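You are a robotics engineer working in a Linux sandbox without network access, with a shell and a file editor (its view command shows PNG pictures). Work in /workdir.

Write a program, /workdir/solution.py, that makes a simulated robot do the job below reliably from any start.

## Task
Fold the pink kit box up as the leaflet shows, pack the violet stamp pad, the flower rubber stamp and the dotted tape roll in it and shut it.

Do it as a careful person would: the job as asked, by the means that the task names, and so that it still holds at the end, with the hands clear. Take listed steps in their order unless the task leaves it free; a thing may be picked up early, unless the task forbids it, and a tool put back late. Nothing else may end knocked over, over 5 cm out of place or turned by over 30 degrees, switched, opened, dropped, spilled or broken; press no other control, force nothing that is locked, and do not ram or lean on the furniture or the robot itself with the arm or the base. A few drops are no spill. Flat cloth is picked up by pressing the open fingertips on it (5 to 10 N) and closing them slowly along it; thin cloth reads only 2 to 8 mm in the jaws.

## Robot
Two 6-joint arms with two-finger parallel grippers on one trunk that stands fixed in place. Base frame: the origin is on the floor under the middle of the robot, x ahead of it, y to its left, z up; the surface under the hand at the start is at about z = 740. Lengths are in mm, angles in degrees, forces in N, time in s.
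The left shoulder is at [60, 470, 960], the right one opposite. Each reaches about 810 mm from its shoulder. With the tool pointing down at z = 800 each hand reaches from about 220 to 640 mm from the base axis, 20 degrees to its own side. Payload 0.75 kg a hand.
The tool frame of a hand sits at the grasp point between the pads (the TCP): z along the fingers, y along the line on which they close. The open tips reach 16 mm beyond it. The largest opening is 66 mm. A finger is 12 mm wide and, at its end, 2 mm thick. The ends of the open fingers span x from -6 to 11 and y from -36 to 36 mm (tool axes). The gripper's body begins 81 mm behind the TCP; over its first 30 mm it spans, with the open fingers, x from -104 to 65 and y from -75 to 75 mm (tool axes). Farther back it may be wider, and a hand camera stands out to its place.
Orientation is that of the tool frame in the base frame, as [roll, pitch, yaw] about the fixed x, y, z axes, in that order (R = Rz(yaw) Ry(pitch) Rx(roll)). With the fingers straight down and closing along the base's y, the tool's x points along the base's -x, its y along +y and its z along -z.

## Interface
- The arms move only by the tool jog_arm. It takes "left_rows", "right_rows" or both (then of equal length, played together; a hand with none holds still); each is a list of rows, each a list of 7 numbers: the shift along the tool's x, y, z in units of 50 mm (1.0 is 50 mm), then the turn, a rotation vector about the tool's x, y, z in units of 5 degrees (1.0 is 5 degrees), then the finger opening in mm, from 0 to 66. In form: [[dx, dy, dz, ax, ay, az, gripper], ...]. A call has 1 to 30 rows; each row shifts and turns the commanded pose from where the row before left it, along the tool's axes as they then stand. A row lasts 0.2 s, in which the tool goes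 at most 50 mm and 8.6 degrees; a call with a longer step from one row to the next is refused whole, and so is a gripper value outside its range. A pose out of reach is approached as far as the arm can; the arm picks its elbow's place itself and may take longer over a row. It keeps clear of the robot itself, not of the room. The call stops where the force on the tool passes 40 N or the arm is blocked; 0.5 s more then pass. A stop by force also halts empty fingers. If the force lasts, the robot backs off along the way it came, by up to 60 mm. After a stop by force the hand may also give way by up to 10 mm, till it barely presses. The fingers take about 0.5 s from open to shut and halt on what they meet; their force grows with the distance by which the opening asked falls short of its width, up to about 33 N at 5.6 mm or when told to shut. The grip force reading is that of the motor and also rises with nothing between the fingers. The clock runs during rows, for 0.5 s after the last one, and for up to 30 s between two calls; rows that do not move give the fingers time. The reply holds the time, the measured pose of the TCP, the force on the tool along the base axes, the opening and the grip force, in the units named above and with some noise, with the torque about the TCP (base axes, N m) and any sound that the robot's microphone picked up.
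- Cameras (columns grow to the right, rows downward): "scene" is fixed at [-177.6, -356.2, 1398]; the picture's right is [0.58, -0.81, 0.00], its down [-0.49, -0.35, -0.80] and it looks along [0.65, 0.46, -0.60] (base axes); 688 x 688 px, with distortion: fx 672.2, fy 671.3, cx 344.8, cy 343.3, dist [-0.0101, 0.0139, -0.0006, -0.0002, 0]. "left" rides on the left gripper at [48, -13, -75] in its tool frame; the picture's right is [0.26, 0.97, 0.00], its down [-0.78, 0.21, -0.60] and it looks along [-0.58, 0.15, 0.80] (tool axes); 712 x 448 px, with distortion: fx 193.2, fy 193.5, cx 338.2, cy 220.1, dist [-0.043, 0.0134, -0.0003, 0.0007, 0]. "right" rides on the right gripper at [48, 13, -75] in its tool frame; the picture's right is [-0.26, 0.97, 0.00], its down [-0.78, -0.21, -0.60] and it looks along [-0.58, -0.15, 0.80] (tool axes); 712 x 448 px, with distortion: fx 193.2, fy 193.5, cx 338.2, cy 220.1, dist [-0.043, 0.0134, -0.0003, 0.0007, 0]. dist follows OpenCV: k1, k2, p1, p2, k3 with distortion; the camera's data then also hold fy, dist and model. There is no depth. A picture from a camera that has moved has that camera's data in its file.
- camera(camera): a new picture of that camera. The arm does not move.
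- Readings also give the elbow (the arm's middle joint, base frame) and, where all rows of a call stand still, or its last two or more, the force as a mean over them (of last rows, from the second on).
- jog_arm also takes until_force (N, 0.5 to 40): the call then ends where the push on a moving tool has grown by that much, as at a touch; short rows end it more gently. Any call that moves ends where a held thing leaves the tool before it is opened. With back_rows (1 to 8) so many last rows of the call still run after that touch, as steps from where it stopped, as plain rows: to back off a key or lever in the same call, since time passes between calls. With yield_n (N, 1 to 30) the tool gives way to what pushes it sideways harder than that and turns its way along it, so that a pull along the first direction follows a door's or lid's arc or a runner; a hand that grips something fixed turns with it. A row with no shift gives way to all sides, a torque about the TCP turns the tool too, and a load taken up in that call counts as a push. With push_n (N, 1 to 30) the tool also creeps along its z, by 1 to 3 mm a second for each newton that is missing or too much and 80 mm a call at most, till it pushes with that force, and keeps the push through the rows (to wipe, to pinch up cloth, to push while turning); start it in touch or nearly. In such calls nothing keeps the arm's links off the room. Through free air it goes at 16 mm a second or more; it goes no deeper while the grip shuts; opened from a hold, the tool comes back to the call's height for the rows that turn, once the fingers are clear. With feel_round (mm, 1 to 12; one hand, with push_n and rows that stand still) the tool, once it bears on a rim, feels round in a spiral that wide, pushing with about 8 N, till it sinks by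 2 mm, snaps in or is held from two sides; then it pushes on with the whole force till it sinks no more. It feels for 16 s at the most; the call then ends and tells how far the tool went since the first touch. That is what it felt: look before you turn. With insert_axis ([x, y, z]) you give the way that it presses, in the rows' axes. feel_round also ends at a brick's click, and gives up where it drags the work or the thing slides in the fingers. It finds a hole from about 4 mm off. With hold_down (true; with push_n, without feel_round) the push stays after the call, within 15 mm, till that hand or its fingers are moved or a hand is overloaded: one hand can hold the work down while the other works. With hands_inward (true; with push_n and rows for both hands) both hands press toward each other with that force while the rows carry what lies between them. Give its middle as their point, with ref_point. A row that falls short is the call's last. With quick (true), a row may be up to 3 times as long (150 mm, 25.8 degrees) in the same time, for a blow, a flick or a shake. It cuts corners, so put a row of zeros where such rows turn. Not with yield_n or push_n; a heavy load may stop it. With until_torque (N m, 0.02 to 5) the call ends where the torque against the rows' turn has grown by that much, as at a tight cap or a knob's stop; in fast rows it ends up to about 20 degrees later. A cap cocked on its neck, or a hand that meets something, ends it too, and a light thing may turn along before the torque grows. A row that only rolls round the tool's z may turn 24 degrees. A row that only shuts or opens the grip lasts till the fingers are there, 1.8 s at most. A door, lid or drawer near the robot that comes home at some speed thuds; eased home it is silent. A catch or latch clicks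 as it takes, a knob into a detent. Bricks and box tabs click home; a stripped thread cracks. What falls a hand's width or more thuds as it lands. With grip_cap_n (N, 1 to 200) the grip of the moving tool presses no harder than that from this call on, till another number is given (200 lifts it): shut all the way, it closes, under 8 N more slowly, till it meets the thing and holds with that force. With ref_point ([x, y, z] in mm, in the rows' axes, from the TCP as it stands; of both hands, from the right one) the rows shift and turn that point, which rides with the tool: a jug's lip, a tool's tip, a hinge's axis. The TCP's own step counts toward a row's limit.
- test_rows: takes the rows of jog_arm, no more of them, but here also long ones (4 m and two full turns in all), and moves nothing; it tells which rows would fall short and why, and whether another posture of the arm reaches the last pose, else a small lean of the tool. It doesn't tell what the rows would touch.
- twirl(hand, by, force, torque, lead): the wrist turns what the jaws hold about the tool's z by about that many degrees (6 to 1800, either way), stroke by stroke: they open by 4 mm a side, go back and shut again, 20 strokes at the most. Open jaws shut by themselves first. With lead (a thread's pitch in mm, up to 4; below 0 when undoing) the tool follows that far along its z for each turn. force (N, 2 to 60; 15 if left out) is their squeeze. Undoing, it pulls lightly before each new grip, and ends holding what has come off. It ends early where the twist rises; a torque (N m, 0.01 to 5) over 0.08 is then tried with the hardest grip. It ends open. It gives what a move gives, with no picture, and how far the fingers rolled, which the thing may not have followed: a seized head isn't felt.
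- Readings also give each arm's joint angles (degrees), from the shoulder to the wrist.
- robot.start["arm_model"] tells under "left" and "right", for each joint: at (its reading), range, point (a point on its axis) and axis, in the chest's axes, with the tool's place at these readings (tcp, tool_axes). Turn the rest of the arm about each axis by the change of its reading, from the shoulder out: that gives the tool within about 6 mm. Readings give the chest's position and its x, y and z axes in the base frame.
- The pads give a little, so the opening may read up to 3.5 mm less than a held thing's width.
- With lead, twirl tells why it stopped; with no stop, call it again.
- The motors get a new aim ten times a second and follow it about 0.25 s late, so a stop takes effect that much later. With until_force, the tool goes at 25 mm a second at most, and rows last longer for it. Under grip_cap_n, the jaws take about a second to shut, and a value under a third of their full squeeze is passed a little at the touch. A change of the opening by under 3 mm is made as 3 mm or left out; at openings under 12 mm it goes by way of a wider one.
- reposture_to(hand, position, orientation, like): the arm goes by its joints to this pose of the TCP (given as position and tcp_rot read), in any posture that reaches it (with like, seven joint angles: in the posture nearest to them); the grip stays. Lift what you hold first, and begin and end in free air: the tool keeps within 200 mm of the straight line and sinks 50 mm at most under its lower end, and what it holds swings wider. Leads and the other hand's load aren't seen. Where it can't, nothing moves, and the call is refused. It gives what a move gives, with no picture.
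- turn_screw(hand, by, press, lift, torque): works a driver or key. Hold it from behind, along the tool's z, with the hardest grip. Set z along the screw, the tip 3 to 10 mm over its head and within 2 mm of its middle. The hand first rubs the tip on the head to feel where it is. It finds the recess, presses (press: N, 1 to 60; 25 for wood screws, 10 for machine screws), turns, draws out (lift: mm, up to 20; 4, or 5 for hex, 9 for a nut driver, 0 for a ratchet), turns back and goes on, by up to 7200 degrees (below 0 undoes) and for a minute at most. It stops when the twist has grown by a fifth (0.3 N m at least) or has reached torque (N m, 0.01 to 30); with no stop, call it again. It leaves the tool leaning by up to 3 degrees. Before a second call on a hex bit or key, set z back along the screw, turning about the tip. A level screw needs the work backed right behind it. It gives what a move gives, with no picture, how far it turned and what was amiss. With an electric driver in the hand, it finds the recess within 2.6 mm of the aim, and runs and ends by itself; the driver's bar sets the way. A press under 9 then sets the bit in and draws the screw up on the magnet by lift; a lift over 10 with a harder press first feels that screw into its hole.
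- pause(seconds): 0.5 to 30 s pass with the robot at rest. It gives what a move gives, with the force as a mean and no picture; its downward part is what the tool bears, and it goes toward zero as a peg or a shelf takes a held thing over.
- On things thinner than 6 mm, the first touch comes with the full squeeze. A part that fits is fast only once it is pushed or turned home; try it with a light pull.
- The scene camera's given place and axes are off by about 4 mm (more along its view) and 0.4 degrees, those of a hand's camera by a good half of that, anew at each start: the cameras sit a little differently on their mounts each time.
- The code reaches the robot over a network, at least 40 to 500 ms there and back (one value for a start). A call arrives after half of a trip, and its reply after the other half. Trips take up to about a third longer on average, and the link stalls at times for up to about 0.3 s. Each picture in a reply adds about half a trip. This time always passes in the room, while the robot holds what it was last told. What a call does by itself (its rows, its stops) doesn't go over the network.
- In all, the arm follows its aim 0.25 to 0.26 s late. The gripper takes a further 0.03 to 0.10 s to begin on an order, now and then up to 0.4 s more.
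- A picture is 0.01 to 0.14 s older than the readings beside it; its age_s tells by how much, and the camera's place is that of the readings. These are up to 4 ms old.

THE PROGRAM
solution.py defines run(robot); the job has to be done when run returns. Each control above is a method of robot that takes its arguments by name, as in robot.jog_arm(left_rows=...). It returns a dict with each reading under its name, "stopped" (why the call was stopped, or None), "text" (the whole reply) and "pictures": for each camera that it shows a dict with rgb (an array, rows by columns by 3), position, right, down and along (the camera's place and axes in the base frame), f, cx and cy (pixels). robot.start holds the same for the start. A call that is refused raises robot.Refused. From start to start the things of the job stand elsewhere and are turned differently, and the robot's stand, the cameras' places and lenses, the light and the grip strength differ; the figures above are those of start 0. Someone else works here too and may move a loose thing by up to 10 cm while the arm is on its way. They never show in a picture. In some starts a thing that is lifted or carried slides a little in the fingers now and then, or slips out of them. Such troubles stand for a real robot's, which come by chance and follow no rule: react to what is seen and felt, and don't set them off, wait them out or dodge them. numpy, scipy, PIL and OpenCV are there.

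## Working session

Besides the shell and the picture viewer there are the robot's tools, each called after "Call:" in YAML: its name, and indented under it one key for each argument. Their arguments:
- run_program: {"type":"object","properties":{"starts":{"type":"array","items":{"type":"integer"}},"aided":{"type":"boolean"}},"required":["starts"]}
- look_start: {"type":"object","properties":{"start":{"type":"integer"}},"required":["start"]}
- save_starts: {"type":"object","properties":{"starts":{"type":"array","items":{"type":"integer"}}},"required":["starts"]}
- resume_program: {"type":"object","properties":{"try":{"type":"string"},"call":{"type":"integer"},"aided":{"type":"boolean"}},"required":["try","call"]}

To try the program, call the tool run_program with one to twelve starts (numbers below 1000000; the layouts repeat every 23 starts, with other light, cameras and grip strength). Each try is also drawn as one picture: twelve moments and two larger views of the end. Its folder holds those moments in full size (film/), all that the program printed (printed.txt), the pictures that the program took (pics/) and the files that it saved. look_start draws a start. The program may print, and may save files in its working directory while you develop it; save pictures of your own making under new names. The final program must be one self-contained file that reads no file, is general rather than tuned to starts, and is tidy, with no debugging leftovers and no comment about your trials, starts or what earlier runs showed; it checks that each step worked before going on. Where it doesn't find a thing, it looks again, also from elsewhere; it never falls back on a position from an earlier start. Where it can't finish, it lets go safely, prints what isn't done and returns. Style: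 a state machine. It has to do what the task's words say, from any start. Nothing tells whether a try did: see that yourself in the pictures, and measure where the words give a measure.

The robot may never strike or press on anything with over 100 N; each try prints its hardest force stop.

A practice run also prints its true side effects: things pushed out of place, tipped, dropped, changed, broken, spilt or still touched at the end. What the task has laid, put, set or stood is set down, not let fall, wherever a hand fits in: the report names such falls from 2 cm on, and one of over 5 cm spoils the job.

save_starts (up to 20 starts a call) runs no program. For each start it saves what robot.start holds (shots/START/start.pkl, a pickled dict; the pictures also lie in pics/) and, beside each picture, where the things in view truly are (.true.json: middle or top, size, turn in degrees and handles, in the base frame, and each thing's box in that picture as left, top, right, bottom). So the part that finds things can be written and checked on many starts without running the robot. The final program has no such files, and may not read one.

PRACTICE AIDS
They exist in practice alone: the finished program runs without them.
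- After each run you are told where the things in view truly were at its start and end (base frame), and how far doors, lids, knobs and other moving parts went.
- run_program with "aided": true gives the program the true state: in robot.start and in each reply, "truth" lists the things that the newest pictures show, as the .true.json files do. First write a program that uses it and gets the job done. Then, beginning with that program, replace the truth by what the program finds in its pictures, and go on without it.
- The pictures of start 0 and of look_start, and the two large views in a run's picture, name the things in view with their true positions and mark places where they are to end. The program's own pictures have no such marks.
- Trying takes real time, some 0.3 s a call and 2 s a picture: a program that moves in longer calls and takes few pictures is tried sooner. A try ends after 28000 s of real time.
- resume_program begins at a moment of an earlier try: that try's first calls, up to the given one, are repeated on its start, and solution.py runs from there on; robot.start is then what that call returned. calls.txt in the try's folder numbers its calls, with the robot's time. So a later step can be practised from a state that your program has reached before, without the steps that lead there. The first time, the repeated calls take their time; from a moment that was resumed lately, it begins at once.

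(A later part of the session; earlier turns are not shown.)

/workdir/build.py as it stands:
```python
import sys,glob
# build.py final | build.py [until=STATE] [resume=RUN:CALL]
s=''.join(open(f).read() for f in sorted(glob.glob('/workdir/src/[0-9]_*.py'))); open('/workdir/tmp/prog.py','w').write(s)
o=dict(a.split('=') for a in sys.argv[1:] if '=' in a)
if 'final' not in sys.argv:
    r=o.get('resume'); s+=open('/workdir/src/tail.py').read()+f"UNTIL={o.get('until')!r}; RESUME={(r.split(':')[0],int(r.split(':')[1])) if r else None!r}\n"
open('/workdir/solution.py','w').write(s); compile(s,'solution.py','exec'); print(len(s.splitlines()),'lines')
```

```bash
cd /workdir && cat src/4_fold.py
```

```text
# ---------------------------------------------------------------- folding

def across(F, lean, tilt, side):
    """Tool axes that close across a crease, leant out over the flat panel and tilted along the crease."""
    return F[:3, :3] @ Ry(rad(lean)) @ Rx(-rad(tilt)) @ fingers_down([side, 0])


def has_card(rig, hand):
    return 1.2 < rig.opening(hand) < 4.8


def pry(rig, hand, name, inset, along, side, top=24):
    """Bends a flat panel off the table far enough for a fingertip to get under its edge."""
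    for less, shift, cap in (0, 0, 9), (0, 6, 9), (3, -6, 10), (0, 0, 10), (3, 6, 11), (5, -6, 9):
        if pry_once(rig, hand, name, inset - less * (inset > 10), along + shift, side, top, cap):
            rig.tracker.expect(name, 14, 4)
            return
        rig.tracker.expect(name, 3, 4)
    raise Trouble(f'the {name} does not come off the table')


def pry_once(rig, hand, name, inset, along, side, top, cap):
    """One fingertip presses just inside the crease, the other takes the edge gently, and the hand rocks inward."""
    depth, press = DEPTH[name], 24
    opening = depth + inset + 4
    level = deg(2 * HALF / opening) + .2

    def rocked(lean, height, shut=True):
        a = rad(max(-lean, 0))
        span = inset * np.cos(a) + np.sqrt(depth ** 2 - (inset * np.sin(a)) ** 2) if shut else opening
        return across(F, lean, 0, side), app(F, [-inset, along, HALF + height]), PAD - [0, side * span / 2, 0]

    def rock(leans, forces, **options):
        rig.follow(hand, [(at(*rocked(a, height)), depth - 8, DOWN * f) for a, f in zip(leans, forces)], **options)

    def has_edge():
        return rig.reading[hand + '_gripper_force'] > 3.5 and rig.opening(hand) > depth - 3
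    F = rig.tracker.crease(name)
    travel(rig, hand, at(*rocked(level, 14, False)), opening)
    rig.see(hand, 5)
    F = rig.tracker.crease(name)
    rig.go(hand, at(*rocked(level, 7, False)), free=True)
    rig.settle(hand)
    height, lean = touch(rig, hand, *rocked(level, 0, False), press), 0
    rock([level] * 7 + list(np.linspace(level, -.5, 16)), [press] * 23, grip_cap_n=cap)
    for leans in np.array_split(np.arange(-1.5, -top - .1, -1.4), 3):
        if has_edge():
            rock(leans, [press] * len(leans))
            lean = leans[-1]
    worked = has_edge()
    if worked:
        rig.wait(6)
    rock(lean * np.linspace(1, .5, 5), press * np.array([.8, .6, .4, .3, .2]))
    rig.follow(hand, [(up(rig.aim(hand), z), opening, ZERO) for z in (1, 3, 6, 9, 14, 25, 36, 40)],
               grip_cap_n=FULL_GRIP)
    return worked


def sweep(rig, hand, name, along, lean, tilt, side, top, spots):
    """One fingertip gets under the panel's edge and carries it over to the top angle, where it takes its set."""
    depth = DEPTH[name]

    def finger(x, z):
        R = across(F, lean, tilt, side)
        return at(R, app(F, [x, along, z]), lowest_tip(R, 66, side))

    def behind(angle, out=0):
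        overlap = np.interp(angle, [min(first, 49), 50, 90], [np.clip(depth * np.sin(rad(first)) - 3, 1, 11), 11, 14])
        u, t = radial(angle)
        x, _, z = depth * u - HALF * t - overlap * radial(max(angle, 84.3 - lean))[0]
        return finger(x + out, z)
    F, first = rig.tracker.crease(name), rig.angle(name)
    hold(rig, OTHER[hand], spots, [(behind(a), 66) for a in np.linspace(first, top, 5)],
         panel_poses(rig.tracker.box(), {**rig.tracker.angles(), name: top}))
    x, _, z = depth * radial(first)[0]
    travel(rig, hand, finger(x + 13, z + 18), 66)
    rig.see(hand)
    F, first = rig.tracker.crease(name), max(rig.angle(name), 8)
    x, _, z = depth * radial(first)[0]
    rig.go(hand, finger(x + 13, max(z, 16)), finger(x + 13, max(z - 13, 3)), step=8, free=True)
    path = [(behind(first, out), 66, ZERO) for out in (9, 5, 2, 0)]
    for angle in [*np.arange(first + 3, top - 2, 4.), top]:
        u, t = radial(angle)
        push = 4 * t * min((angle - first + 10) / 35, 1) - 5 * u * np.clip((75 - angle) / 30, 0, 1)
        path.append((behind(angle), 66, F[:3, :3] @ push))
    rig.follow(hand, path)
    rig.tracker.expect(name, rig.keeps * top, 6)
    rig.wait(30)
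    rig.follow(hand, [(behind(a), 66, ZERO) for a in np.arange(top - 5, rig.keeps * top - 25, -8.)])
    rig.go(hand, up(rig.aim(hand), 60), step=20)
    park(rig, hand)
    unhold(rig, OTHER[hand])
    park(rig, OTHER[hand])


def twist_ear(rig, hand, name, side, top, spots):
    """Takes an ear of a standing side wall between the pads and turns it inward."""
    wall = PANELS[name][0]

    def grasp(angle, wall_angle=86):
        F = crease(panel_poses(rig.tracker.box(), {wall: wall_angle}), name)
        u, t = radial(angle)
        return at(fingers_down(F[:3, :3] @ t * side), app(F, 39 * u + [0, np.sign(F[2, 1]) * 126, 0]), PAD)
    hold(rig, OTHER[hand], spots, [(grasp(a), 3) for a in np.linspace(0, top, 7)])
    travel(rig, hand, up(grasp(rig.angle(name), rig.angle(wall)), 30), 24)
    rig.see(hand)
    first, leaning = rig.angle(name), rig.angle(wall)
    rig.go(hand, grasp(first, leaning), step=8, free=True)
    rig.jaws(hand, 0)
    if not has_card(rig, hand):
        raise Trouble(f'the fingers missed the {name}')
    rig.follow(hand, [(grasp(a, np.interp(a, [first, first + 30], [leaning, 86])), 0, ZERO)
                      for a in np.linspace(first, top, 27)[1:]])
    rig.tracker.expect(name, rig.keeps * top - 3, 6)
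    if not has_card(rig, hand):
        raise Trouble(f'the {name} slipped from the fingers')
    rig.wait(30)
    rig.follow(hand, [(grasp(a), 0, ZERO) for a in np.arange(top - 6, 85, -7.)])
    rig.jaws(hand, 20, rows=2)
    rig.go(hand, up(rig.aim(hand), 40))
    park(rig, hand)
    unhold(rig, OTHER[hand])
    park(rig, OTHER[hand])


def clasp(rig, hand, path):
    """Holds a side wall upright between the pads and presses the box on the table by it."""
    def grasp(wall, y, tilt, side, out=0, height=0):
        F = rig.tracker.crease(wall)
        way = F[:3, 1] @ rig.tracker.box()[:3, 1]
        return at(across(F, 0, tilt * way, side), app(F, [out, y * way, 12 + height]), PAD)
    avoid = swept(rig, OTHER[hand], path)
    option = choose(product(('left side', 'right side'), (20, 30), (-40, -30, -20, 20, 30, 40), (1, -1)),
                    lambda *o: rate(rig, hand, [(grasp(*o), 3, None), (grasp(*o, 0, 60), 30, None)], avoid),
                    lambda wall, y, tilt, side: y / 200, 'hold a side wall')
    travel(rig, hand, grasp(*option, 5, 55), 34)
    rig.see(hand)
    rig.go(hand, grasp(*option, 5), step=10, free=True)
    rig.go(hand, grasp(*option, 1), grasp(*option), grasp(*option), grip=0, grip_cap_n=FULL_GRIP)
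    if not has_card(rig, hand):
        raise Trouble('the fingers missed the side wall')
    rig.go(hand, rig.aim(hand), push=DOWN * 18)


def roll_path(F, side=-1, over=12):
    """The outer finger raises the front wall; the inner one then curls the wall top and inner wall over and down."""
    path = []
    for s in np.arange(39) / 16:
        front, top, inner = [np.interp(s, [0, .3, 1, 2, 3], angles) for angles in
                             ([0, 17, 90, 90, 90], [over, over + 15, over + 13, 90, 90], [0, 9, 4, 12, 90])]
        total, lean = front + top + inner, np.interp(s, [0, .4, 1, 2, 2.7, 3], [42, 42, 24, 15, 3, 0])
        u, t = radial(total)
        overlap = np.interp(total, [over, 45], [min(54 * np.sin(rad(over)) - 3, 9), 13])
        p = WALL * radial(front)[0] + 6.6 * radial(front + top)[0] + 47.5 * u - HALF * t
        p -= overlap * radial(max(total, 114 - lean))[0]
        opening = np.interp(s, [0, .6, 1.2, 2], [0, 0, 52, 47]) if s <= 2 else (HALF + 1 - p[0]) / np.cos(rad(lean))
        tip = PAD - [0, side * (opening / 2 + np.interp(total, [150, 190], [2.5, 0])), 0]
        push = t * np.interp(s, [0, 1, 1.4, 3], [1, 3, 5, 6]) - 4 * u * np.clip((70 - total) / 30, 0, 1)
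        push[0] *= s <= 2
        path.append((at(across(F, lean, 0, side), app(F, p), tip), opening, F[:3, :3] @ push))
    return path


def roll_front(rig, hand):
    path = roll_path(rig.tracker.crease('front wall'))
    clasp(rig, OTHER[hand], path[::4])
    out = pose(p=rig.tracker.crease('front wall')[:3, 0] * 12)
    travel(rig, hand, up(out @ path[0][0], 30), 0)
    rig.see(hand)
    path = roll_path(rig.tracker.crease('front wall'))
    rig.go(hand, out @ path[0][0], step=8, free=True)
    rig.follow(hand, path, grip_cap_n=18)


def lock_front(rig, hand, side=-1):
    """Pinches the inner wall against the front wall, then presses on the wall top till the tabs click."""
    F = rig.tracker.crease('front wall')
    R = across(F, 0, 0, side)

    def pinch(opening, height, grip, force=0):
        return at(R, app(F, [HALF, 0, height]), PAD + [0, side * opening / 2, 0]), grip, DOWN * force
    rig.follow(hand, [pinch(w, z, w) for w, z in ((37, 20), (35, 16), (32, 12), (28, 8), (25, 7))])
    for _ in range(3):
        opening = rig.opening(hand)
        rig.follow(hand, [pinch(opening + (10 - opening) * t, 7 + 6 * t, 0)
                          for t in np.clip(np.arange(-2, 13) / 10, 0, 1)], grip_cap_n=FULL_GRIP)
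        rig.follow(hand, [pinch(10, z, 0, f) for z, f in ((12, 0), (11, 0), (10, 2), (9, 4), (9, 6), (9, 8), (9, 8))])
        if rig.opening(hand) < 10.5:
            break
    if not 6 < rig.opening(hand) < 12:
        raise Trouble('the inner wall is not down')
    for name, angle in ('front wall', 90), ('wall top', 87), ('inner wall', 92):
        rig.tracker.expect(name, angle, 1)
    rig.follow(hand, [pinch(10, 9, grip) for grip in (0, 26, 26)])
    rig.go(hand, up(rig.aim(hand), 58))
    for along in 0, 45, -45:
        if rig.clicks < 2:
            place = app(F, [-3.5, along, WALL + 3])
            rig.go(hand, *[at(R, place + [0, 0, 12], PAD)] * 2, grip=0, free=True)
            touch(rig, hand, R, place, PAD, 20)
            unhold(rig, hand)
    park(rig, hand)
    rig.go(OTHER[hand], rig.aim(OTHER[hand]))
    rig.jaws(OTHER[hand], 30, rows=2)
    rig.go(OTHER[hand], up(rig.aim(OTHER[hand]), 55))
    park(rig, OTHER[hand])


def lid_path(F, *stops):
    """A fingertip behind the lid's far edge takes back wall and lid through the given pairs of angles."""
    stops = np.array(stops, float)
    lengths, path = np.r_[0, np.cumsum(np.abs(np.diff(stops, axis=0)).sum(1))], []
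    for s in np.linspace(0, lengths[-1], int(lengths[-1] / 4) + 2):
        back, lid = np.interp(s, lengths, stops[:, 0]), np.interp(s, lengths, stops[:, 1])
        u, t = radial(back + lid)
        lean = np.interp(back + lid, [10, 45, 120, 180], [38, 50, 40, 35])
        overlap = np.interp(back + lid, [5, 15, 50, 110], [10, 22, 22, 28])
        R = F[:3, :3] @ Ry(rad(lean)) @ fingers_down([0, 1])
        p = WALL * radial(back)[0] + LID * u - HALF * t - overlap * radial(max(back + lid, 108 - lean))[0]
        corner = max((-6, 11), key=lambda x: x * (F[:3, :3] @ t) @ R[:, 0])
        push = F[:3, :3] @ t * np.interp(back + lid, [20, 90, 180], [.5, 1.5, 2])
        path.append((at(R, app(F, p), [corner, 0, TIP]), 20, push))
    return path


def get_behind_lid(rig, hand):
    """Brings the fingertip to the start of a lid path and gives the angles at which that begins."""
    F, first = rig.tracker.crease('back wall'), (rig.angle('back wall'), rig.angle('lid'))
    start = pose(p=F[:3, 0] * 30) @ lid_path(F, first, first)[0][0]
    travel(rig, hand, up(start, 30), 20)
    rig.go(hand, start, free=True)
    return first


def push_lid(rig, hand, *stops):
    """Follows a lid path a few degrees at a time, and gives up if the lid is blocked."""
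    path = lid_path(rig.tracker.crease('back wall'), *stops)
    for first in range(0, len(path), 5):
        rig.follow(hand, path[first:first + 5])
        if rig.miss(hand)[2] > 7 and sum(stops[-1]) > 120:
            raise Trouble('the lid is blocked')


def lift_lid(rig, hand):
    """Takes the near wing lightly and lifts the lid by it, so that it stays off the table."""
    def grasp(angle, out=0):
        box, (u, t) = rig.tracker.box(), radial(angle)
        place = app(rig.tracker.crease('back wall'), 124 * u + (24 + out) * t) - 87 * box[:3, 0]
        return at(box[:3, :3] @ Rx(-rad(15)) @ fingers_down([1, 0]), place, PAD - [0, 0, 6])
    first = max(rig.angle('back wall'), 0)
    travel(rig, hand, grasp(first, 45), 24)
    rig.see(hand, 3)
    rig.go(hand, grasp(first), step=8, free=True)
    rig.jaws(hand, 0, rows=6, cap=9)
    if not has_card(rig, hand):
        raise Trouble('the fingers missed the wing')
    rig.follow(hand, [(grasp(a), 0, ZERO) for a in np.arange(first + 3, 51, 3.)])
    rig.tracker.expect('back wall', 16, 6)
    rig.wait(10)
    rig.follow(hand, [(grasp(a), 0, ZERO) for a in np.arange(46, 20, -4.)])
    rig.jaws(hand, 24, rows=2)
    rig.go(hand, grasp(22, 45), step=12)


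def steady(rig, hand, side=-1, opening=7):
    """Presses on the wall top with the hand leant outward: the back of its inner finger guides the flap in."""
    def contact(height=0):
        F = rig.tracker.crease('front wall')
        return across(F, 34, 0, side), app(F, [-3, 0, 51 + height]), PAD + [0, side * (opening / 2 + 2), 0]
    travel(rig, hand, at(*contact(20)), opening)
    rig.see(hand, 3)
    rig.go(hand, at(*contact(8)), free=True)
    rig.settle(hand)
    if abs(touch(rig, hand, *contact(), 20)) > 4:
        raise Trouble('the fingertip missed the wall top')
```

```bash
cd /workdir && cat src/5_move.py src/6_job.py
```

```text
# ---------------------------------------------------------------- moving the items

CARRY_GRIP = 14


def search_region(rig):
    return (distance_to(~rig.table.top) > 8) & (PLAN[..., 0] < 700) & (PLAN[..., 1] < 380)


def sight_item(rig, item, view, reach):
    """Looks for the item within so many mm of where it was, and tells whether it is there."""
    region = search_region(rig)
    if item.place is not None:
        region = region & (norm(PLAN - item.place[:2], axis=-1) < reach)
    share, place, size = item.find(view, rig.tracker.camera(view), rig.table, region)
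    if share > .3:
        item.place, item.size = place, size
    return share > .3


def find_items(rig, items):
    """Looks over the table, from one place after another, until each of the items has been seen."""
    spots = [item.place[:2] for item in items if item.place is not None][:1]
    spots += [(470, -220), (340, -220), (560, -200), rig.tracker.box()[:2, 3], (320, 60), (520, 60), (420, 250)]
    for x, y in spots:
        view = look_down(rig, 'right' if y < 100 else 'left', np.array([x, y, TABLE]), [0, 1, 0], 300)
        items = [item for item in items if not sight_item(rig, item, view, 2000)]
        if not items:
            return
    raise Trouble(f'the {items[0].name} is not to be found')


def to_neighbours(rig, item):
    """A plan of the distance to the other items."""
    return distance_to(on_plan([other.footprint() for other in rig.items
                                if other is not item and other.place is not None]))


def plan_carry(rig, item, goal, yaws, height):
    """The hand, grasp and path that take the item to the goal (a place) at one of the yaws."""
    poses, room, (length, width, _) = rig.tracker.poses(), to_neighbours(rig, item), item.size
    turns = range(0, 360, 30 if item.is_round and length == width else 90 if length == width else 180)
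    opening = min(width + 18, 66)

    def carry(hand, twist, tilt, yaw):
        start = item.pose() @ pose(Rz(rad(twist)))
        R = Ry(rad(tilt)) @ fingers_down([0, 1])
        tip = lowest_tip(R, opening)
        grasp = at(R, [(R @ (tip - [2.5, 0, TIP - 7]))[0], 0, 3 + floor_under(rig, item.place)], tip)
        end = flat_pose(goal[0], goal[1], yaw, TABLE + floor_under(rig, goal) - floor_under(rig, item.place))
        return [T @ grasp for T in (start, up(start, height), up(end, height), end)]

    def rating(hand, *option):
        pick, lifted, over, put = carry(hand, *option)
        tips = [app(T, [(x, y * (w / 2 + 6), 0) for x in (-7, 12) for y in (-1, 1)])
                for T, w in ((pick, opening), (put, width + 10))]
        mark = min(plan_value(room, np.concatenate(tips)[:, :2]).min() / 10 - .4, 1.06)
        swung = deg(norm(turn_of(pick[:3, :3].T @ put[:3, :3])))
        way = [between(lifted, over, t) for t in (0, .25, .5, .75, 1)]
        path = [(T, opening, poses) for T in (pick, *way)] + [(put, width + 10, poses)]
        return min(mark, rate(rig, hand, path, fingers_clear=True)) if swung < 130 else -9
    hand, *option = choose(product(HANDS, turns, (0, -15, 15, -30, 30), yaws), rating,
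                           lambda hand, twist, tilt, yaw: abs(tilt) / 100 + .15 * (hand == 'left'),
                           'carry the ' + item.name)
    return hand, opening, carry(hand, *option)


def floor_under(rig, place):
    return 2 * HALF * bool(plan_value(np.float32(on_plan(outlines(rig.tracker.poses()))), [place[:2]])[0] > .5)


def move_item(rig, item, goal, yaws, height):
    """Picks the item up, carries it the given height over the table and sets it down at the goal."""
    for _ in range(4):
        hand, opening, (pick, lifted, over, put) = plan_carry(rig, item, goal, yaws, height)
        hover = pick @ pose(p=[-25, 0, -70])
        if norm(rig.aim(hand)[:3, 3] - hover[:3, 3]) < 12 and norm(rig.aim(hand)[:3, :3] - hover[:3, :3]) < .25:
            break
        travel(rig, hand, hover, 66)
        if not sight_item(rig, item, rig.snap(hand), 130):
            raise Trouble(f'the {item.name} is not where it was')
    else:
        raise Trouble(f'the {item.name} is not seen clearly')
    rig.go(hand, up(pick, item.size[2] + 8), grip=opening, free=True)
    rig.go(hand, pick, step=6)
    if rig.miss(hand)[2] > 6:
        raise Trouble(f'a finger came down on the {item.name}')
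    rig.jaws(hand, 0, rows=7, cap=CARRY_GRIP)

    def check_grip():
        if not -7 < rig.opening(hand) - item.size[1] < 4:
            raise Trouble(f'the {item.name} is not in the fingers')
    check_grip()
    rig.go(hand, lifted, step=10)
    check_grip()
    rig.go(hand, over, step=18, free=True)
    item.place = np.array([*goal[:2], yaw_of(put @ inv(pick) @ item.pose())])
    check_grip()
    rig.go(hand, up(put, 14), step=10)
    rig.settle(hand, 1)
    rig.go(hand, up(put, -1.5), step=4)
    rig.jaws(hand, item.size[1] + 11)
    rig.go(hand, up(put, 10), up(put, 60))
    return hand


def is_packed(rig, item):
    """Whether the item lies in the box, clear of where the lid's wings and flap and the other items go."""
    corners = app(inv(rig.tracker.box()), item.footprint())
    x, y = corners[:, 0], corners[:, 1]
    return abs(x.mean() - item.slot[0]) < 7 and np.abs(x).max() < 84 and -54 < y.min() and y.max() < 62


# ---------------------------------------------------------------- moving the blank

MIDDLE = np.array([0, 58., 0])      # of the flat blank
SIDES_Y, FRONT_Y, LID_Y = 110, -70, -85      # where the base lies for the work on each part
DRAG_SPOTS = [('lid', 0, 150), ('inner wall', 0, -150), ('base', 0, 0), ('lid', 0, 220), ('front wall', 0, -95),
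              *[(panel, x * way, y) for way in (-1, 1)
                for panel, x, y in (('lid', 70, 150), ('lid', 70, 220), ('front wall', 70, -95))],
              ('right side', 118, 0), ('left side', -118, 0)]


def station(rig, y):
    """The box's pose for work: square to the robot, as near as the table's edge allows."""
    return flat_pose(np.clip(rig.table.edge + 100, 385, 425), y, 0, TABLE + HALF)


def slid(A, B, t):
    """The pose part of the way from A to B, turning about the blank's middle."""
    return at(between(A, B, t)[:3, :3], app(A, MIDDLE) * (1 - t) + app(B, MIDDLE) * t, MIDDLE)


def trail(rig, poses):
    """The cells of the plan that the card passes over on its way through the poses."""
    shapes = outlines(panel_poses(np.eye(4), rig.tracker.angles()))
    way = [slid(A, B, t) for A, B in zip(poses, poses[1:]) for t in np.linspace(0, 1, 5)]
    return on_plan([app(T, points) for T in way for points in shapes])


def route(rig, goal):
    """The poses by which the box goes to the goal; a long turn is made in stages, where there is room."""
    box = rig.tracker.box()
    yaw = yaw_of(box)
    if abs(yaw) < 48:
        return [box, goal]
    others = rig.table.taken | ~rig.table.top & (PLAN[..., 0] > rig.table.edge + 100)
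    others = distance_to(others & (to_neighbours(rig, None) > 25)) < 12

    def staged(x, y, whole):
        yaws = np.linspace(whole, 0, int(abs(whole) / 40) + 2)[:-1]
        return [box, *[at(Rz(rad(a)), [x, y, box[2, 3]], MIDDLE) for a in yaws], goal]
    options = product(np.arange(rig.table.edge + 70, 470, 25), range(-60, 181, 40), (yaw, yaw - 360 * np.sign(yaw)))
    way = staged(*min(options, key=lambda o: (trail(rig, staged(*o)) & others).sum() + abs(o[2]) / 10
                      + abs(o[0] - 400) / 4 + norm(app(box, MIDDLE)[:2] - o[:2]) / 10))
    return way if norm(way[1][:3, 3] - box[:3, 3]) > 30 else [box] + way[2:]


def clear_the_way(rig, poses):
    """Sets aside the items that the card or the hands would meet from here until the front wall is up."""
    front = station(rig, FRONT_Y)
    busy = trail(rig, poses + [station(rig, SIDES_Y)][:int(rig.angle('left side') < 45)])
    if rig.angle('front wall') < 45:
        lane = [(-95, 100), (-95, -190), (-30, -200), (-30, -330), (30, -330), (30, -200), (95, -190), (95, 100)]
        busy |= on_plan([app(front, np.c_[lane, np.zeros(8)])])
    room = distance_to(busy)
    for _ in range(6):
        due = [item for item in rig.items if plan_value(room, item.footprint()[:, :2]).min() < 14]
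        if not due:
            return
        item = due[0]
        blocked = (rig.table.taken & (to_neighbours(rig, None) > 25)) | ~rig.table.top
        spare = np.min([room - 18, to_neighbours(rig, item) - 28, distance_to(blocked) - 16], 0) - item.radius()
        score = np.minimum(spare, 8) * 25 - norm(PLAN - [front[0, 3] + 130, -310], axis=-1)
        score -= 5 * np.maximum(norm(PLAN - shoulder('right')[:2], axis=-1) - 580, 0)
        goal = PLAN[np.unravel_index(score.argmax(), score.shape)]
        rig.table.taken &= distance_to(on_plan([item.footprint()])) > 25
        move_item(rig, item, goal, range(0, 360, 45), 45 if rig.angle('left side') < 10 else 70)
        find_items(rig, [item])
    raise Trouble('there is no room for the items')


def drag(rig, goal):
    """Slides the box to the goal with a fingertip of each hand pressed on it."""
    box, tip, force = rig.tracker.box(), np.array([11, 0, TIP]), 8
    spots = [(x, y, HALF) for panel, x, y in DRAG_SPOTS if all(abs(rig.angle(n)) < 6 for n in lineage(panel))]

    def fingertip(hand, place):
        tilt = np.clip((norm((place - shoulder(hand))[:2]) - 480) / 5.5, 8, 42)
        return pointing(bearing(hand, place), tilt), place, tip

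    def rating(*pair):
        ends = np.array([app(T, pair) for T in (box, slid(box, goal, .5), goal)])
        marks = [rate(rig, hand, [(at(*fingertip(hand, p)), 8, None) for p in ends[:, i]])
                 for i, hand in enumerate(HANDS)]
        return min(*marks, (ends[:, 0, 1] - ends[:, 1, 1]).min() / 60 - 2, (ends[..., 0].min() - rig.table.edge) / 30)
    pair = choose(product(spots, spots), rating,
                  lambda a, b: (spots.index(a) + spots.index(b)) / 100, 'slide the box')
    tracks, rows = {}, int(norm(app(goal, pair) - app(box, pair), axis=1).max() / 8) + 3
    for hand, spot in zip(HANDS, pair):
        travel(rig, hand, up(at(*fingertip(hand, app(box, spot))), 30), 8)
        rig.see(hand, 2)
        if norm(rig.tracker.box()[:3, 3] - box[:3, 3]) > 12:
            raise Trouble('the box has been moved')
        height = touch(rig, hand, *fingertip(hand, app(box, spot)), force)
        way = [app(slid(box, goal, t), spot) + [0, 0, height] for t in np.linspace(0, 1, rows)]
        tracks[hand] = [(rig.joints(hand, at(*fingertip(hand, b))), 8, force * (DOWN + .35 * unit(b - a)))
                        for a, b in zip(way, way[1:])]
    rig.play(tracks)
    rig.tracker.place(goal)
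    rig.tracker.loosen(6)
    for hand in HANDS:
        unhold(rig, hand)


def bring_to(rig, y, slack):
    """Brings the box to its station, unless it is within the slack (along y) of it."""
    goal = station(rig, y)
    for attempt in range(12):
        box = rig.tracker.box()
        off = goal[:3, 3] - box[:3, 3]
        if abs(off[0]) < 9 + slack / 3 and abs(off[1]) < slack and abs(yaw_of(box)) < 2.5 + slack / 10:
            return
        way = route(rig, goal)
        if not attempt and rig.angle('front wall') < 45:
            find_items(rig, rig.items)
            clear_the_way(rig, way)
        if len(way) == 2:           # the card slips a little under the fingertips, so go past the goal
            way[1] = flat_pose(*(goal[:2, 3] + unit(off[:2]) * min(norm(off) / 4, 8)), -.1 * yaw_of(box), box[2, 3])
        drag(rig, way[1])
        park(rig, 'right')
        inspect(rig, 'left', (0, 58), 1, 330)
    raise Trouble('the box does not come to its place')


# ---------------------------------------------------------------- the states of the job

# For each panel that is pried and swept: where it is seen from, how it is pried (inset, place along the
# crease, side) and swept (place, lean, tilt, side), where the box is held, and its least and wanted set.
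FOLDS = {
    'right side': dict(seen=((0, 0), 0), pry=(11, 45, 1), sweep=(45, 5, 10, -1), least=70, wanted=82,
                       held=[('base', x, y) for x in (-30, 0) for y in (-50, -25)]),
    'left side': dict(seen=((0, 0), 0), pry=(11, -45, -1), sweep=(-45, 10, 0, -1), least=70, wanted=82,
                      held=[('base', x, y) for x in (30, 0) for y in (-50, -25)]),
    'left wing': dict(seen=((0, 195), 0), pry=(18, -215, 1), sweep=(-215, 10, 0, -1), least=86.5, wanted=91,
                      held=[('lid', x, y) for x in (0, 30, 60) for y in (140, 165)]),
    'right wing': dict(seen=((0, 195), 0), pry=(18, 218, 1), sweep=(215, 10, 20, 1), least=86.5, wanted=91,
                       held=[('lid', x, y) for x in (-40, 0) for y in (140, 165)]),
    'flap': dict(seen=((0, 165), 1), pry=(18, 0, 1), sweep=(-40, 20, 0, 1), least=78, wanted=81,
                 held=[('lid', x, y) for x in (-40, 0, 30) for y in (140, 165)]),
}
CALIBRATION = [((340, 110, 940), 50, 0, 0), ((400, 30, 880), 60, 25, 50),
               ((330, 60, 870), 80, 20, -50), ((420, 100, 860), 30, 10, 0)]


def balance(rig, view):
    """Sets a camera's white balance so that the card has its known colour."""
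    card = view.paint(rig.tracker.camera(view), outlines(rig.tracker.poses())) * (view.card > .5)
    colour = np.median(view.rgb[card > 0], axis=0)
    rig.gains[view.hand] = rig.gains[view.hand] * CARD_COLOUR * colour.sum() / colour


def survey(rig):
    """Finds the blank, learns the arms' errors from it, and maps the table."""
    park(rig, *HANDS)
    views = []
    for hand, way in ('left', 1), ('right', -1):
        view = find_box(rig, hand, fingers=True)
        balance(rig, view)
        for (x, y, z), toward, tilt, roll in CALIBRATION:
            middle = np.clip(app(rig.tracker.box(), MIDDLE)[1] - 90, 0, 70)
            travel(rig, hand, pose(pointing(-toward * way, tilt, roll * way), [x, y * way + middle, z]), 66)
            if not rig.tracker.update(rig.snap(hand), fingers=True):
                find_box(rig, hand, fingers=True)
        for x, y in (300, 170), (500, 170), (430, 340):
            views.append(look_down(rig, hand, np.array([x, y * way, TABLE]), [0, 1, 0], 320))
            rig.tracker.update(views[-1])
        park(rig, hand)
    inspect(rig, 'left', (0, 58), 1, 330)
    rig.table = Table(rig.tracker, views)


def fold_panel(rig, name):
    """Folds a side wall, a wing or the flap until it stays at its angle."""
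    way, is_side = FOLDS[name], 'side' in name
    limit = 133 if is_side else 172
    top = None
    for _ in range(7):
        inspect(rig, 'left', *way['seen'], 220, {name: (0, 105)})
        angle = rig.angle(name)
        if angle >= way['least'] or top == limit and angle > way['least'] - 8:
            return
        if angle < 9:
            bring_to(rig, *((SIDES_Y, 25) if is_side else (LID_Y, 30)))
            pry(rig, 'left', name, *way['pry'])
            continue
        if top and angle > 45:
            top = min(top + (way['wanted'] - angle) / rig.keeps, limit)
        else:
            top = min(way['wanted'] / rig.keeps - 3, limit)
        sweep(rig, 'left', name, *way['sweep'], top, way['held'])
    raise Trouble(f'the {name} does not stay up')


def fold_ear(rig, name):
    hand, side, y, spots = (('left', -1, SIDES_Y, [('front wall', x, -105) for x in (0, -40, 40)]) if 'back' in name
                            else ('right', 1, FRONT_Y, [('back wall', x, 105) for x in (0, -40, 40)]))
    for _ in range(3):
        inspect(rig, hand, (0, -40 * side), 0, 240, {name: (0, 90), PANELS[name][0]: (60, 96)})
        if rig.angle(name) > 65:
            return
        bring_to(rig, y, 20)
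        twist_ear(rig, hand, name, side, min(88 / rig.keeps, 158), spots)
    raise Trouble(f'the {name} does not stay in')


def fold_front(rig):
    """Raises the front wall and rolls the wall top and inner wall over the ears until the tabs click."""
    for _ in range(4):
        inspect(rig, 'right', (0, -50), 1, 240, {'wall top': (0, 30)} if rig.angle('front wall') < 45 else {})
        if rig.angle('front wall') > 80 and rig.clicks:
            return
        bring_to(rig, FRONT_Y, 20)
        if rig.angle('wall top') < 7:
            pry(rig, 'right', 'wall top', 7, 0, -1, top=35)
            continue
        roll_front(rig, 'right')
        lock_front(rig, 'right')
        for name in 'left side', 'right side', 'left front ear', 'right front ear':
            rig.tracker.expect(name, 89.5, 1)
    raise Trouble('the tabs do not click')


def inspect_lid(rig, hand, lid=(-6, 6)):
    return inspect(rig, hand, (0, 70), 1, 330, {'back wall': (0, 90), 'lid': lid})


def raise_back(rig):
    """Stands the back wall up, with the lid on it, and holds it there until it has taken its set."""
    inspect_lid(rig, 'left')
    if rig.angle('back wall') > 33:
        return
    bring_to(rig, LID_Y, 35)
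    F = rig.tracker.crease('back wall')
    hold(rig, 'right', [('base', x, y) for y in (0, -20) for x in (0, 30, -30)], lid_path(F, (15, 0), (90, 8))[::3],
         panel_poses(rig.tracker.box(), {**rig.tracker.angles(), 'back wall': 90}))
    for _ in range(3):
        if rig.angle('back wall') + .7 * rig.angle('lid') < 9:
            lift_lid(rig, 'left')
            inspect(rig, 'left', (0, 190), 0, 260, {'back wall': (0, 30)})
    if rig.angle('back wall') < 7:
        raise Trouble('the lid does not stay off the table')
    push_lid(rig, 'left', get_behind_lid(rig, 'left'), (90, 8))
    rig.tracker.expect('back wall', 45, 6)
    rig.wait(30)
    push_lid(rig, 'left', (90, 8), (35, 0))
    rig.go('left', pose(p=F[:3, 0] * 35) @ rig.aim('left'))
    park(rig, 'left')
    unhold(rig, 'right')
    park(rig, 'right')
    inspect_lid(rig, 'left')
    if rig.angle('back wall') < 28:
        raise Trouble('the back wall has not come up')


def pack(rig):
    """Puts the items in the box, side by side, and sees that each lies in its place."""
    for _ in range(8):
        view = inspect(rig, 'right', (0, -10), 0, 250)
        due = [item for item in rig.items if not (sight_item(rig, item, view, 2000) and is_packed(rig, item))]
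        if not due:
            return
        inside_box = [item for item in due if item.place is not None and floor_under(rig, item.place)]
        item, box = (inside_box or due)[0], rig.tracker.box()
        find_items(rig, [item])
        if not is_packed(rig, item):
            yaws = (90, 270) if item.size[0] > 50 or item.size[1] < 30 else (0, 180)
            move_item(rig, item, app(box, [*item.slot, 0]), [yaw_of(box) + yaw for yaw in yaws], 68)
    raise Trouble('the items do not lie in their places')


def is_shut(rig):
    inspect(rig, 'right', (0, 40), 1, 300, {'lid': (0, 93), 'back wall': (30, 90)})
    return rig.angle('back wall') + rig.angle('lid') > 172


def shut(rig):
    """Brings the lid over with its wings inside the side walls, tucks the flap in and presses the lid home."""
    if is_shut(rig):
        return
    steady(rig, 'right')
    back, lid = get_behind_lid(rig, 'left')
    rig.tracker.expect('back wall', 60, 15)
    push_lid(rig, 'left', (back, lid), (90, min(lid + 4, 76)), (90, 78))
    rig.go('right', rig.aim('right'))
    rig.go('right', rig.aim('right') @ pose(p=[0, 0, -30]))
    push_lid(rig, 'left', (90, 78), (90, 90))
    rig.go('left', rig.aim('left'), push=DOWN * 8)
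    for name, angle in ('back wall', 88), ('lid', 89), ('flap', 88), ('left wing', 89), ('right wing', 89):
        rig.tracker.expect(name, angle, 2)
    rig.wait(30)
    rig.wait(20)
    rig.go('left', rig.aim('left'))
    rig.go('left', up(rig.aim('left'), 40), step=2)
    park(rig, 'left')
    if not is_shut(rig):
        raise Trouble('the lid does not stay shut')


def let_go(rig):
    """Takes the load off both hands, frees the fingers and draws the hands back."""
    for hand in sorted(HANDS, key=rig.pressing):
        for _ in range(3):
            try:
                T = rig.now(hand)
                rig.go(hand, T)
                if rig.opening(hand) > rig.arms[hand].grip + 1:
                    rig.jaws(hand, min(rig.opening(hand) + 14, 66))
                if T[2, 3] < above_all(rig, T)[2, 3]:
                    rig.go(hand, up(T @ pose(p=[0, 0, -20]), 10), step=8)
                park(rig, hand)
                break
            except Trouble:
                continue


# state: what it does, with what; each leads to the next
STATES = {
    'survey': (survey,),
    'place the blank': (bring_to, SIDES_Y, 12),
    'fold the right side': (fold_panel, 'right side'),
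    'fold the left side': (fold_panel, 'left side'),
    'fold the right back ear': (fold_ear, 'right back ear'),
    'fold the left back ear': (fold_ear, 'left back ear'),
    'fold the right front ear': (fold_ear, 'right front ear'),
    'fold the left front ear': (fold_ear, 'left front ear'),
    'fold the front': (fold_front,),
    'fold the left wing': (fold_panel, 'left wing'),
    'fold the right wing': (fold_panel, 'right wing'),
    'fold the flap': (fold_panel, 'flap'),
    'raise the back wall': (raise_back,),
    'pack the items': (pack,),
    'shut the lid': (shut,),
}
TRIES = 5


def work(rig, state):
    """Runs the state machine from the given state on."""
    names, troubles = list(STATES) + ['done'], Counter()
    while state != 'done':
        action, *arguments = STATES[state]
        try:
            action(rig, *arguments)
            state = names[names.index(state) + 1]
        except (Trouble, rig.robot.Refused) as trouble:
            print(f'{state}: {trouble}')
            let_go(rig)
            troubles[state] += 1
            if troubles[state] == TRIES:
                print('Not done:', ', '.join(names[names.index(state):-1]))
                return
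    let_go(rig)
    print('The box is folded, packed and shut.')


def run(robot):
    work(Rig(robot), 'survey')
```

```bash
cd /workdir && python3 build.py
```

```text
1906 lines
```

Call:
run_program:
  starts: [4]
  aided: true

```text
start 4: the program ran to its end; ended at 2079 s after 793 calls; force stops 0; side effects: none; picture: runs/046_start4/film.png
truly, at the start (base frame, mm): pink kit box middle [392.0, 9.0, 741.0], turned -3.0 degrees; violet stamp pad middle [444.0, -259.0, 748.0], turned 48.0 degrees; pink kit box inside top [392.0, 10.0, 743.0], turned -3.0 degrees; flower rubber stamp middle [455.0, -347.0, 749.0], turned 93.0 degrees; dotted tape roll middle [534.0, -282.0, 749.0], turned 161.0 degrees; pink kit box inner wall middle [385.0, -143.0, 741.0], turned to -0.0 degrees (shut 90.0, open 0.0); pink kit box left side middle [276.0, 14.0, 741.0], turned to 0.0 degrees (shut 90.0, open 0.0); pink kit box back wall middle [396.0, 105.0, 741.0], turned to -0.0 degrees (shut 90.0, open 0.0); pink kit box wall top middle [387.0, -115.0, 741.0], turned to -0.0 degrees (shut 90.0, open 0.0); pink kit box left back ear middle [280.0, 109.0, 741.0], turned to 0.0 degrees (shut 90.0, open 0.0); pink kit box front wall middle [388.0, -87.0, 741.0], turned to -0.0 degrees (shut 90.0, open 0.0); pink kit box left front ear middle [272.0, -84.0, 741.0], turned to -0.0 degrees (shut 90.0, open 0.0); pink kit box right side middle [508.0, 4.0, 741.0], turned to 0.0 degrees (shut 90.0, open 0.0); pink kit box right back ear middle [512.0, 99.0, 741.0], turned to 0.0 degrees (shut 90.0, open 0.0); pink kit box lid middle [400.0, 196.0, 741.0], turned to -0.0 degrees (shut 90.0, open 0.0); pink kit box left lid wing middle [295.0, 203.0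, 741.0], turned to 0.0 degrees (shut 90.0, open 0.0)
truly, at the end (base frame, mm): pink kit box middle [388.0, -82.0, 741.0], turned -2.0 degrees; violet stamp pad middle [389.0, -78.0, 751.0], turned 87.0 degrees; pink kit box inside top [388.0, -80.0, 743.0], turned -2.0 degrees; flower rubber stamp middle [338.0, -80.0, 752.0], turned 177.0 degrees; dotted tape roll middle [445.0, -79.0, 752.0], turned -166.0 degrees; red swatch pad middle [295.0, 530.0, 752.0], turned -90.0 degrees; spine bar middle [351.0, 530.0, 751.0], turned -90.0 degrees; purple swatch pad middle [419.0, 530.0, 752.0], turned -90.0 degrees; slatted paper rest middle [410.0, 530.0, 744.0], turned -90.0 degrees; pink kit box wall top middle [386.0, -150.0, 791.0], turned to 82.9 degrees (shut 90.0, open 0.0); pink kit box left front ear middle [324.0, -148.0, 766.0], turned to 89.6 degrees (shut 90.0, open 0.0); pink kit box front wall middle [386.0, -153.0, 766.0], turned to 89.4 degrees (shut 90.0, open 0.0); pink kit box inner wall middle [386.0, -146.0, 767.0], turned to 96.2 degrees (shut 90.0, open 0.0); orange swatch pad middle [497.0, 530.0, 752.0], turned -90.0 degrees; pink kit box left side middle [297.0, -79.0, 766.0], turned to 89.7 degrees (shut 90.0, open 0.0); pink kit box lid flap middle [392.0, 21.0, 914.0], turned to 82.3 degrees (shut 90.0, open 0.0)
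truly, parts that move: pink kit box inner wall turns from 90 (shut) to 0 (open) degrees: -0 at the start, -0 to 108.5 on the way, 96.2 at the end; pink kit box left side turns from 90 (shut) to 0 (open) degrees: 0 at the start, 0 to 135.3 on the way, 89.7 at the end; pink kit box back wall turns from 90 (shut) to 0 (open) degrees: -0 at the start, -0.7 to 90.6 on the way, 46.5 at the end; pink kit box wall top turns from 90 (shut) to 0 (open) degrees: -0 at the start, -0.1 to 97.2 on the way, 82.9 at the end; pink kit box left back ear turns from 90 (shut) to 0 (open) degrees: 0 at the start, -1.9 to 146.5 on the way, 87.6 at the end; pink kit box front wall turns from 90 (shut) to 0 (open) degrees: -0 at the start, -0.1 to 90.5 on the way, 89.4 at the end; pink kit box left front ear turns from 90 (shut) to 0 (open) degrees: -0 at the start, -3 to 146.6 on the way, 89.6 at the end; pink kit box right side turns from 90 (shut) to 0 (open) degrees: 0 at the start, 0 to 129.8 on the way, 88.9 at the end
Not done: shut the lid
```

```bash
cd /workdir && cat runs/046_start4/dev.txt | cut -c1-170
```

```text
0 == survey 0
40  insp [396, 5, -2] (392.0, 9.0, -3.0)
40 == place the blank 99
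55  moved stamp pad right [ 556. -380.]
84  insp [390, 101, 1] (388.0, 106.0, 1.0)
84 == fold the right side 179
86  insp [391, 101, 1]  rs -0/0.0
103  pry True
106  insp [382, 102, 2]  rs 12/12.7
128  sweep 133
130  insp [382, 102, 2]  rs 78/77.1
130 == fold the left side 317
132  insp [382, 102, 2]  ls -0/0.0
150  pry True
153  insp [386, 102, 2]  ls 10/13.3
176  sweep 133
178  insp [387, 102, 2]  ls 82/80.5
178 == fold the right back ear 453
180  insp [388, 101, 2]  rbe 0/0.0 rs 77/76.9
206  insp [387, 100, 1]  rbe 85/87.8 rs 78/77.3
206 == fold the left back ear 550
208  insp [387, 100, 1]  lbe -1/-1.3 ls 81/80.4
234  insp [386, 100, 1]  lbe 85/87.6 ls 82/80.7
234 == fold the right front ear 644
237  insp [384, 99, 2]  rfe -0/0.0 rs 76/77.2
239  item? rubber stamp 0.33 [ 455. -353.   92.] 19 ([455.0, -347.0, 749.0], 93.0, 0)
264  insp [391, -46, -1] (391.0, -41.0, -2.0)
289  insp [386, -71, -1] (386.0, -66.0, -1.0)
313  insp [387, -68, -1]  rfe 87/87.9 rs 80/77.5
313 == fold the left front ear 835
315  insp [387, -68, -1]  lfe -2/-1.2 ls 82/80.4
325 fit right 0.67
340  insp [387, -68, -1]  lfe 86/87.7 ls 84/80.9
340 == fold the front 930
342  insp [388, -71, -1]  wt -2/-0.0
361  pry True
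364  insp [390, -63, -1]  wt 11/12.1
387 heard: click, click
399  insp [388, -68, -1] (387.0, -62.0, -2.0)
399 == fold the left wing 1056
402  insp [390, -64, -1]  lw 1/0.1
417  pry False
436  pry True
439  insp [393, -65, -3]  lw 17/19.4
462  sweep 149
464  insp [392, -64, -4]  lw 92/90.8
464 == fold the right wing 1234
466  insp [393, -64, -4]  rw 0/0.1
483  pry True
486  insp [394, -66, -1]  rw 15/12.7
509  sweep 149
511  insp [394, -65, -1]  rw 94/93.2
511 == fold the flap 1372
513  insp [393, -67, -1]  f 1/0.1
530  pry True
533  insp [394, -82, -1]  f 17/17.1
556  sweep 132
558  insp [394, -84, -1]  f 82/82.0
558 == raise the back wall 1510
560  insp [394, -85, -1]  bw 0/-0.0 l -1/0.0
582  insp [394, -86, -1]  bw 16/15.6
605  insp [394, -86, -2]  bw 44/45.2 l 1/0.6
605 == pack the items 1652
609  insp [391, -86, -2] (388.0, -81.0, -2.0)
625  moved stamp pad right [391. -83.]
629  insp [391, -86, -2] (388.0, -81.0, -2.0)
649  moved rubber stamp right [338. -81.]
653  insp [391, -86, -2] (388.0, -81.0, -2.0)
671 TROUBLE pack the items: the tape roll is not seen clearly @ ['pack', 'g', 'move_item']
676 == pack the items 1808
679  insp [391, -86, -2] (388.0, -81.0, -2.0)
700  moved tape roll right [446. -85.]
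705  insp [390, -86, -2] (388.0, -81.0, -2.0)
705 == shut the lid 1878
709  insp [392, -86, -2]  l 1/0.6 bw 44/45.2
732 TROUBLE shut the lid: the lid is blocked @ ['shut', 'push_lid']
741 == shut the lid 1955
744  insp [394, -97, -2]  l 9/36.0 bw 67/46.5
749 fit right 0.24
749 TROUBLE shut the lid: the box is not as it was @ ['shut', 'steady', 'see']
754 == shut the lid 1986
757  insp [393, -96, -2]  l 9/36.0 bw 66/46.5
762 fit right 0.23
762 TROUBLE shut the lid: the box is not as it was @ ['shut', 'steady', 'see']
767 == shut the lid 2017
770  insp [392, -95, -2]  l 9/36.0 bw 65/46.5
775 fit right 0.29
775 TROUBLE shut the lid: the box is not as it was @ ['shut', 'steady', 'see']
780 == shut the lid 2048
783  insp [392, -95, -2]  l 9/36.0 bw 65/46.5
788 fit right 0.2
788 TROUBLE shut the lid: the box is not as it was @ ['shut', 'steady', 'see']
```

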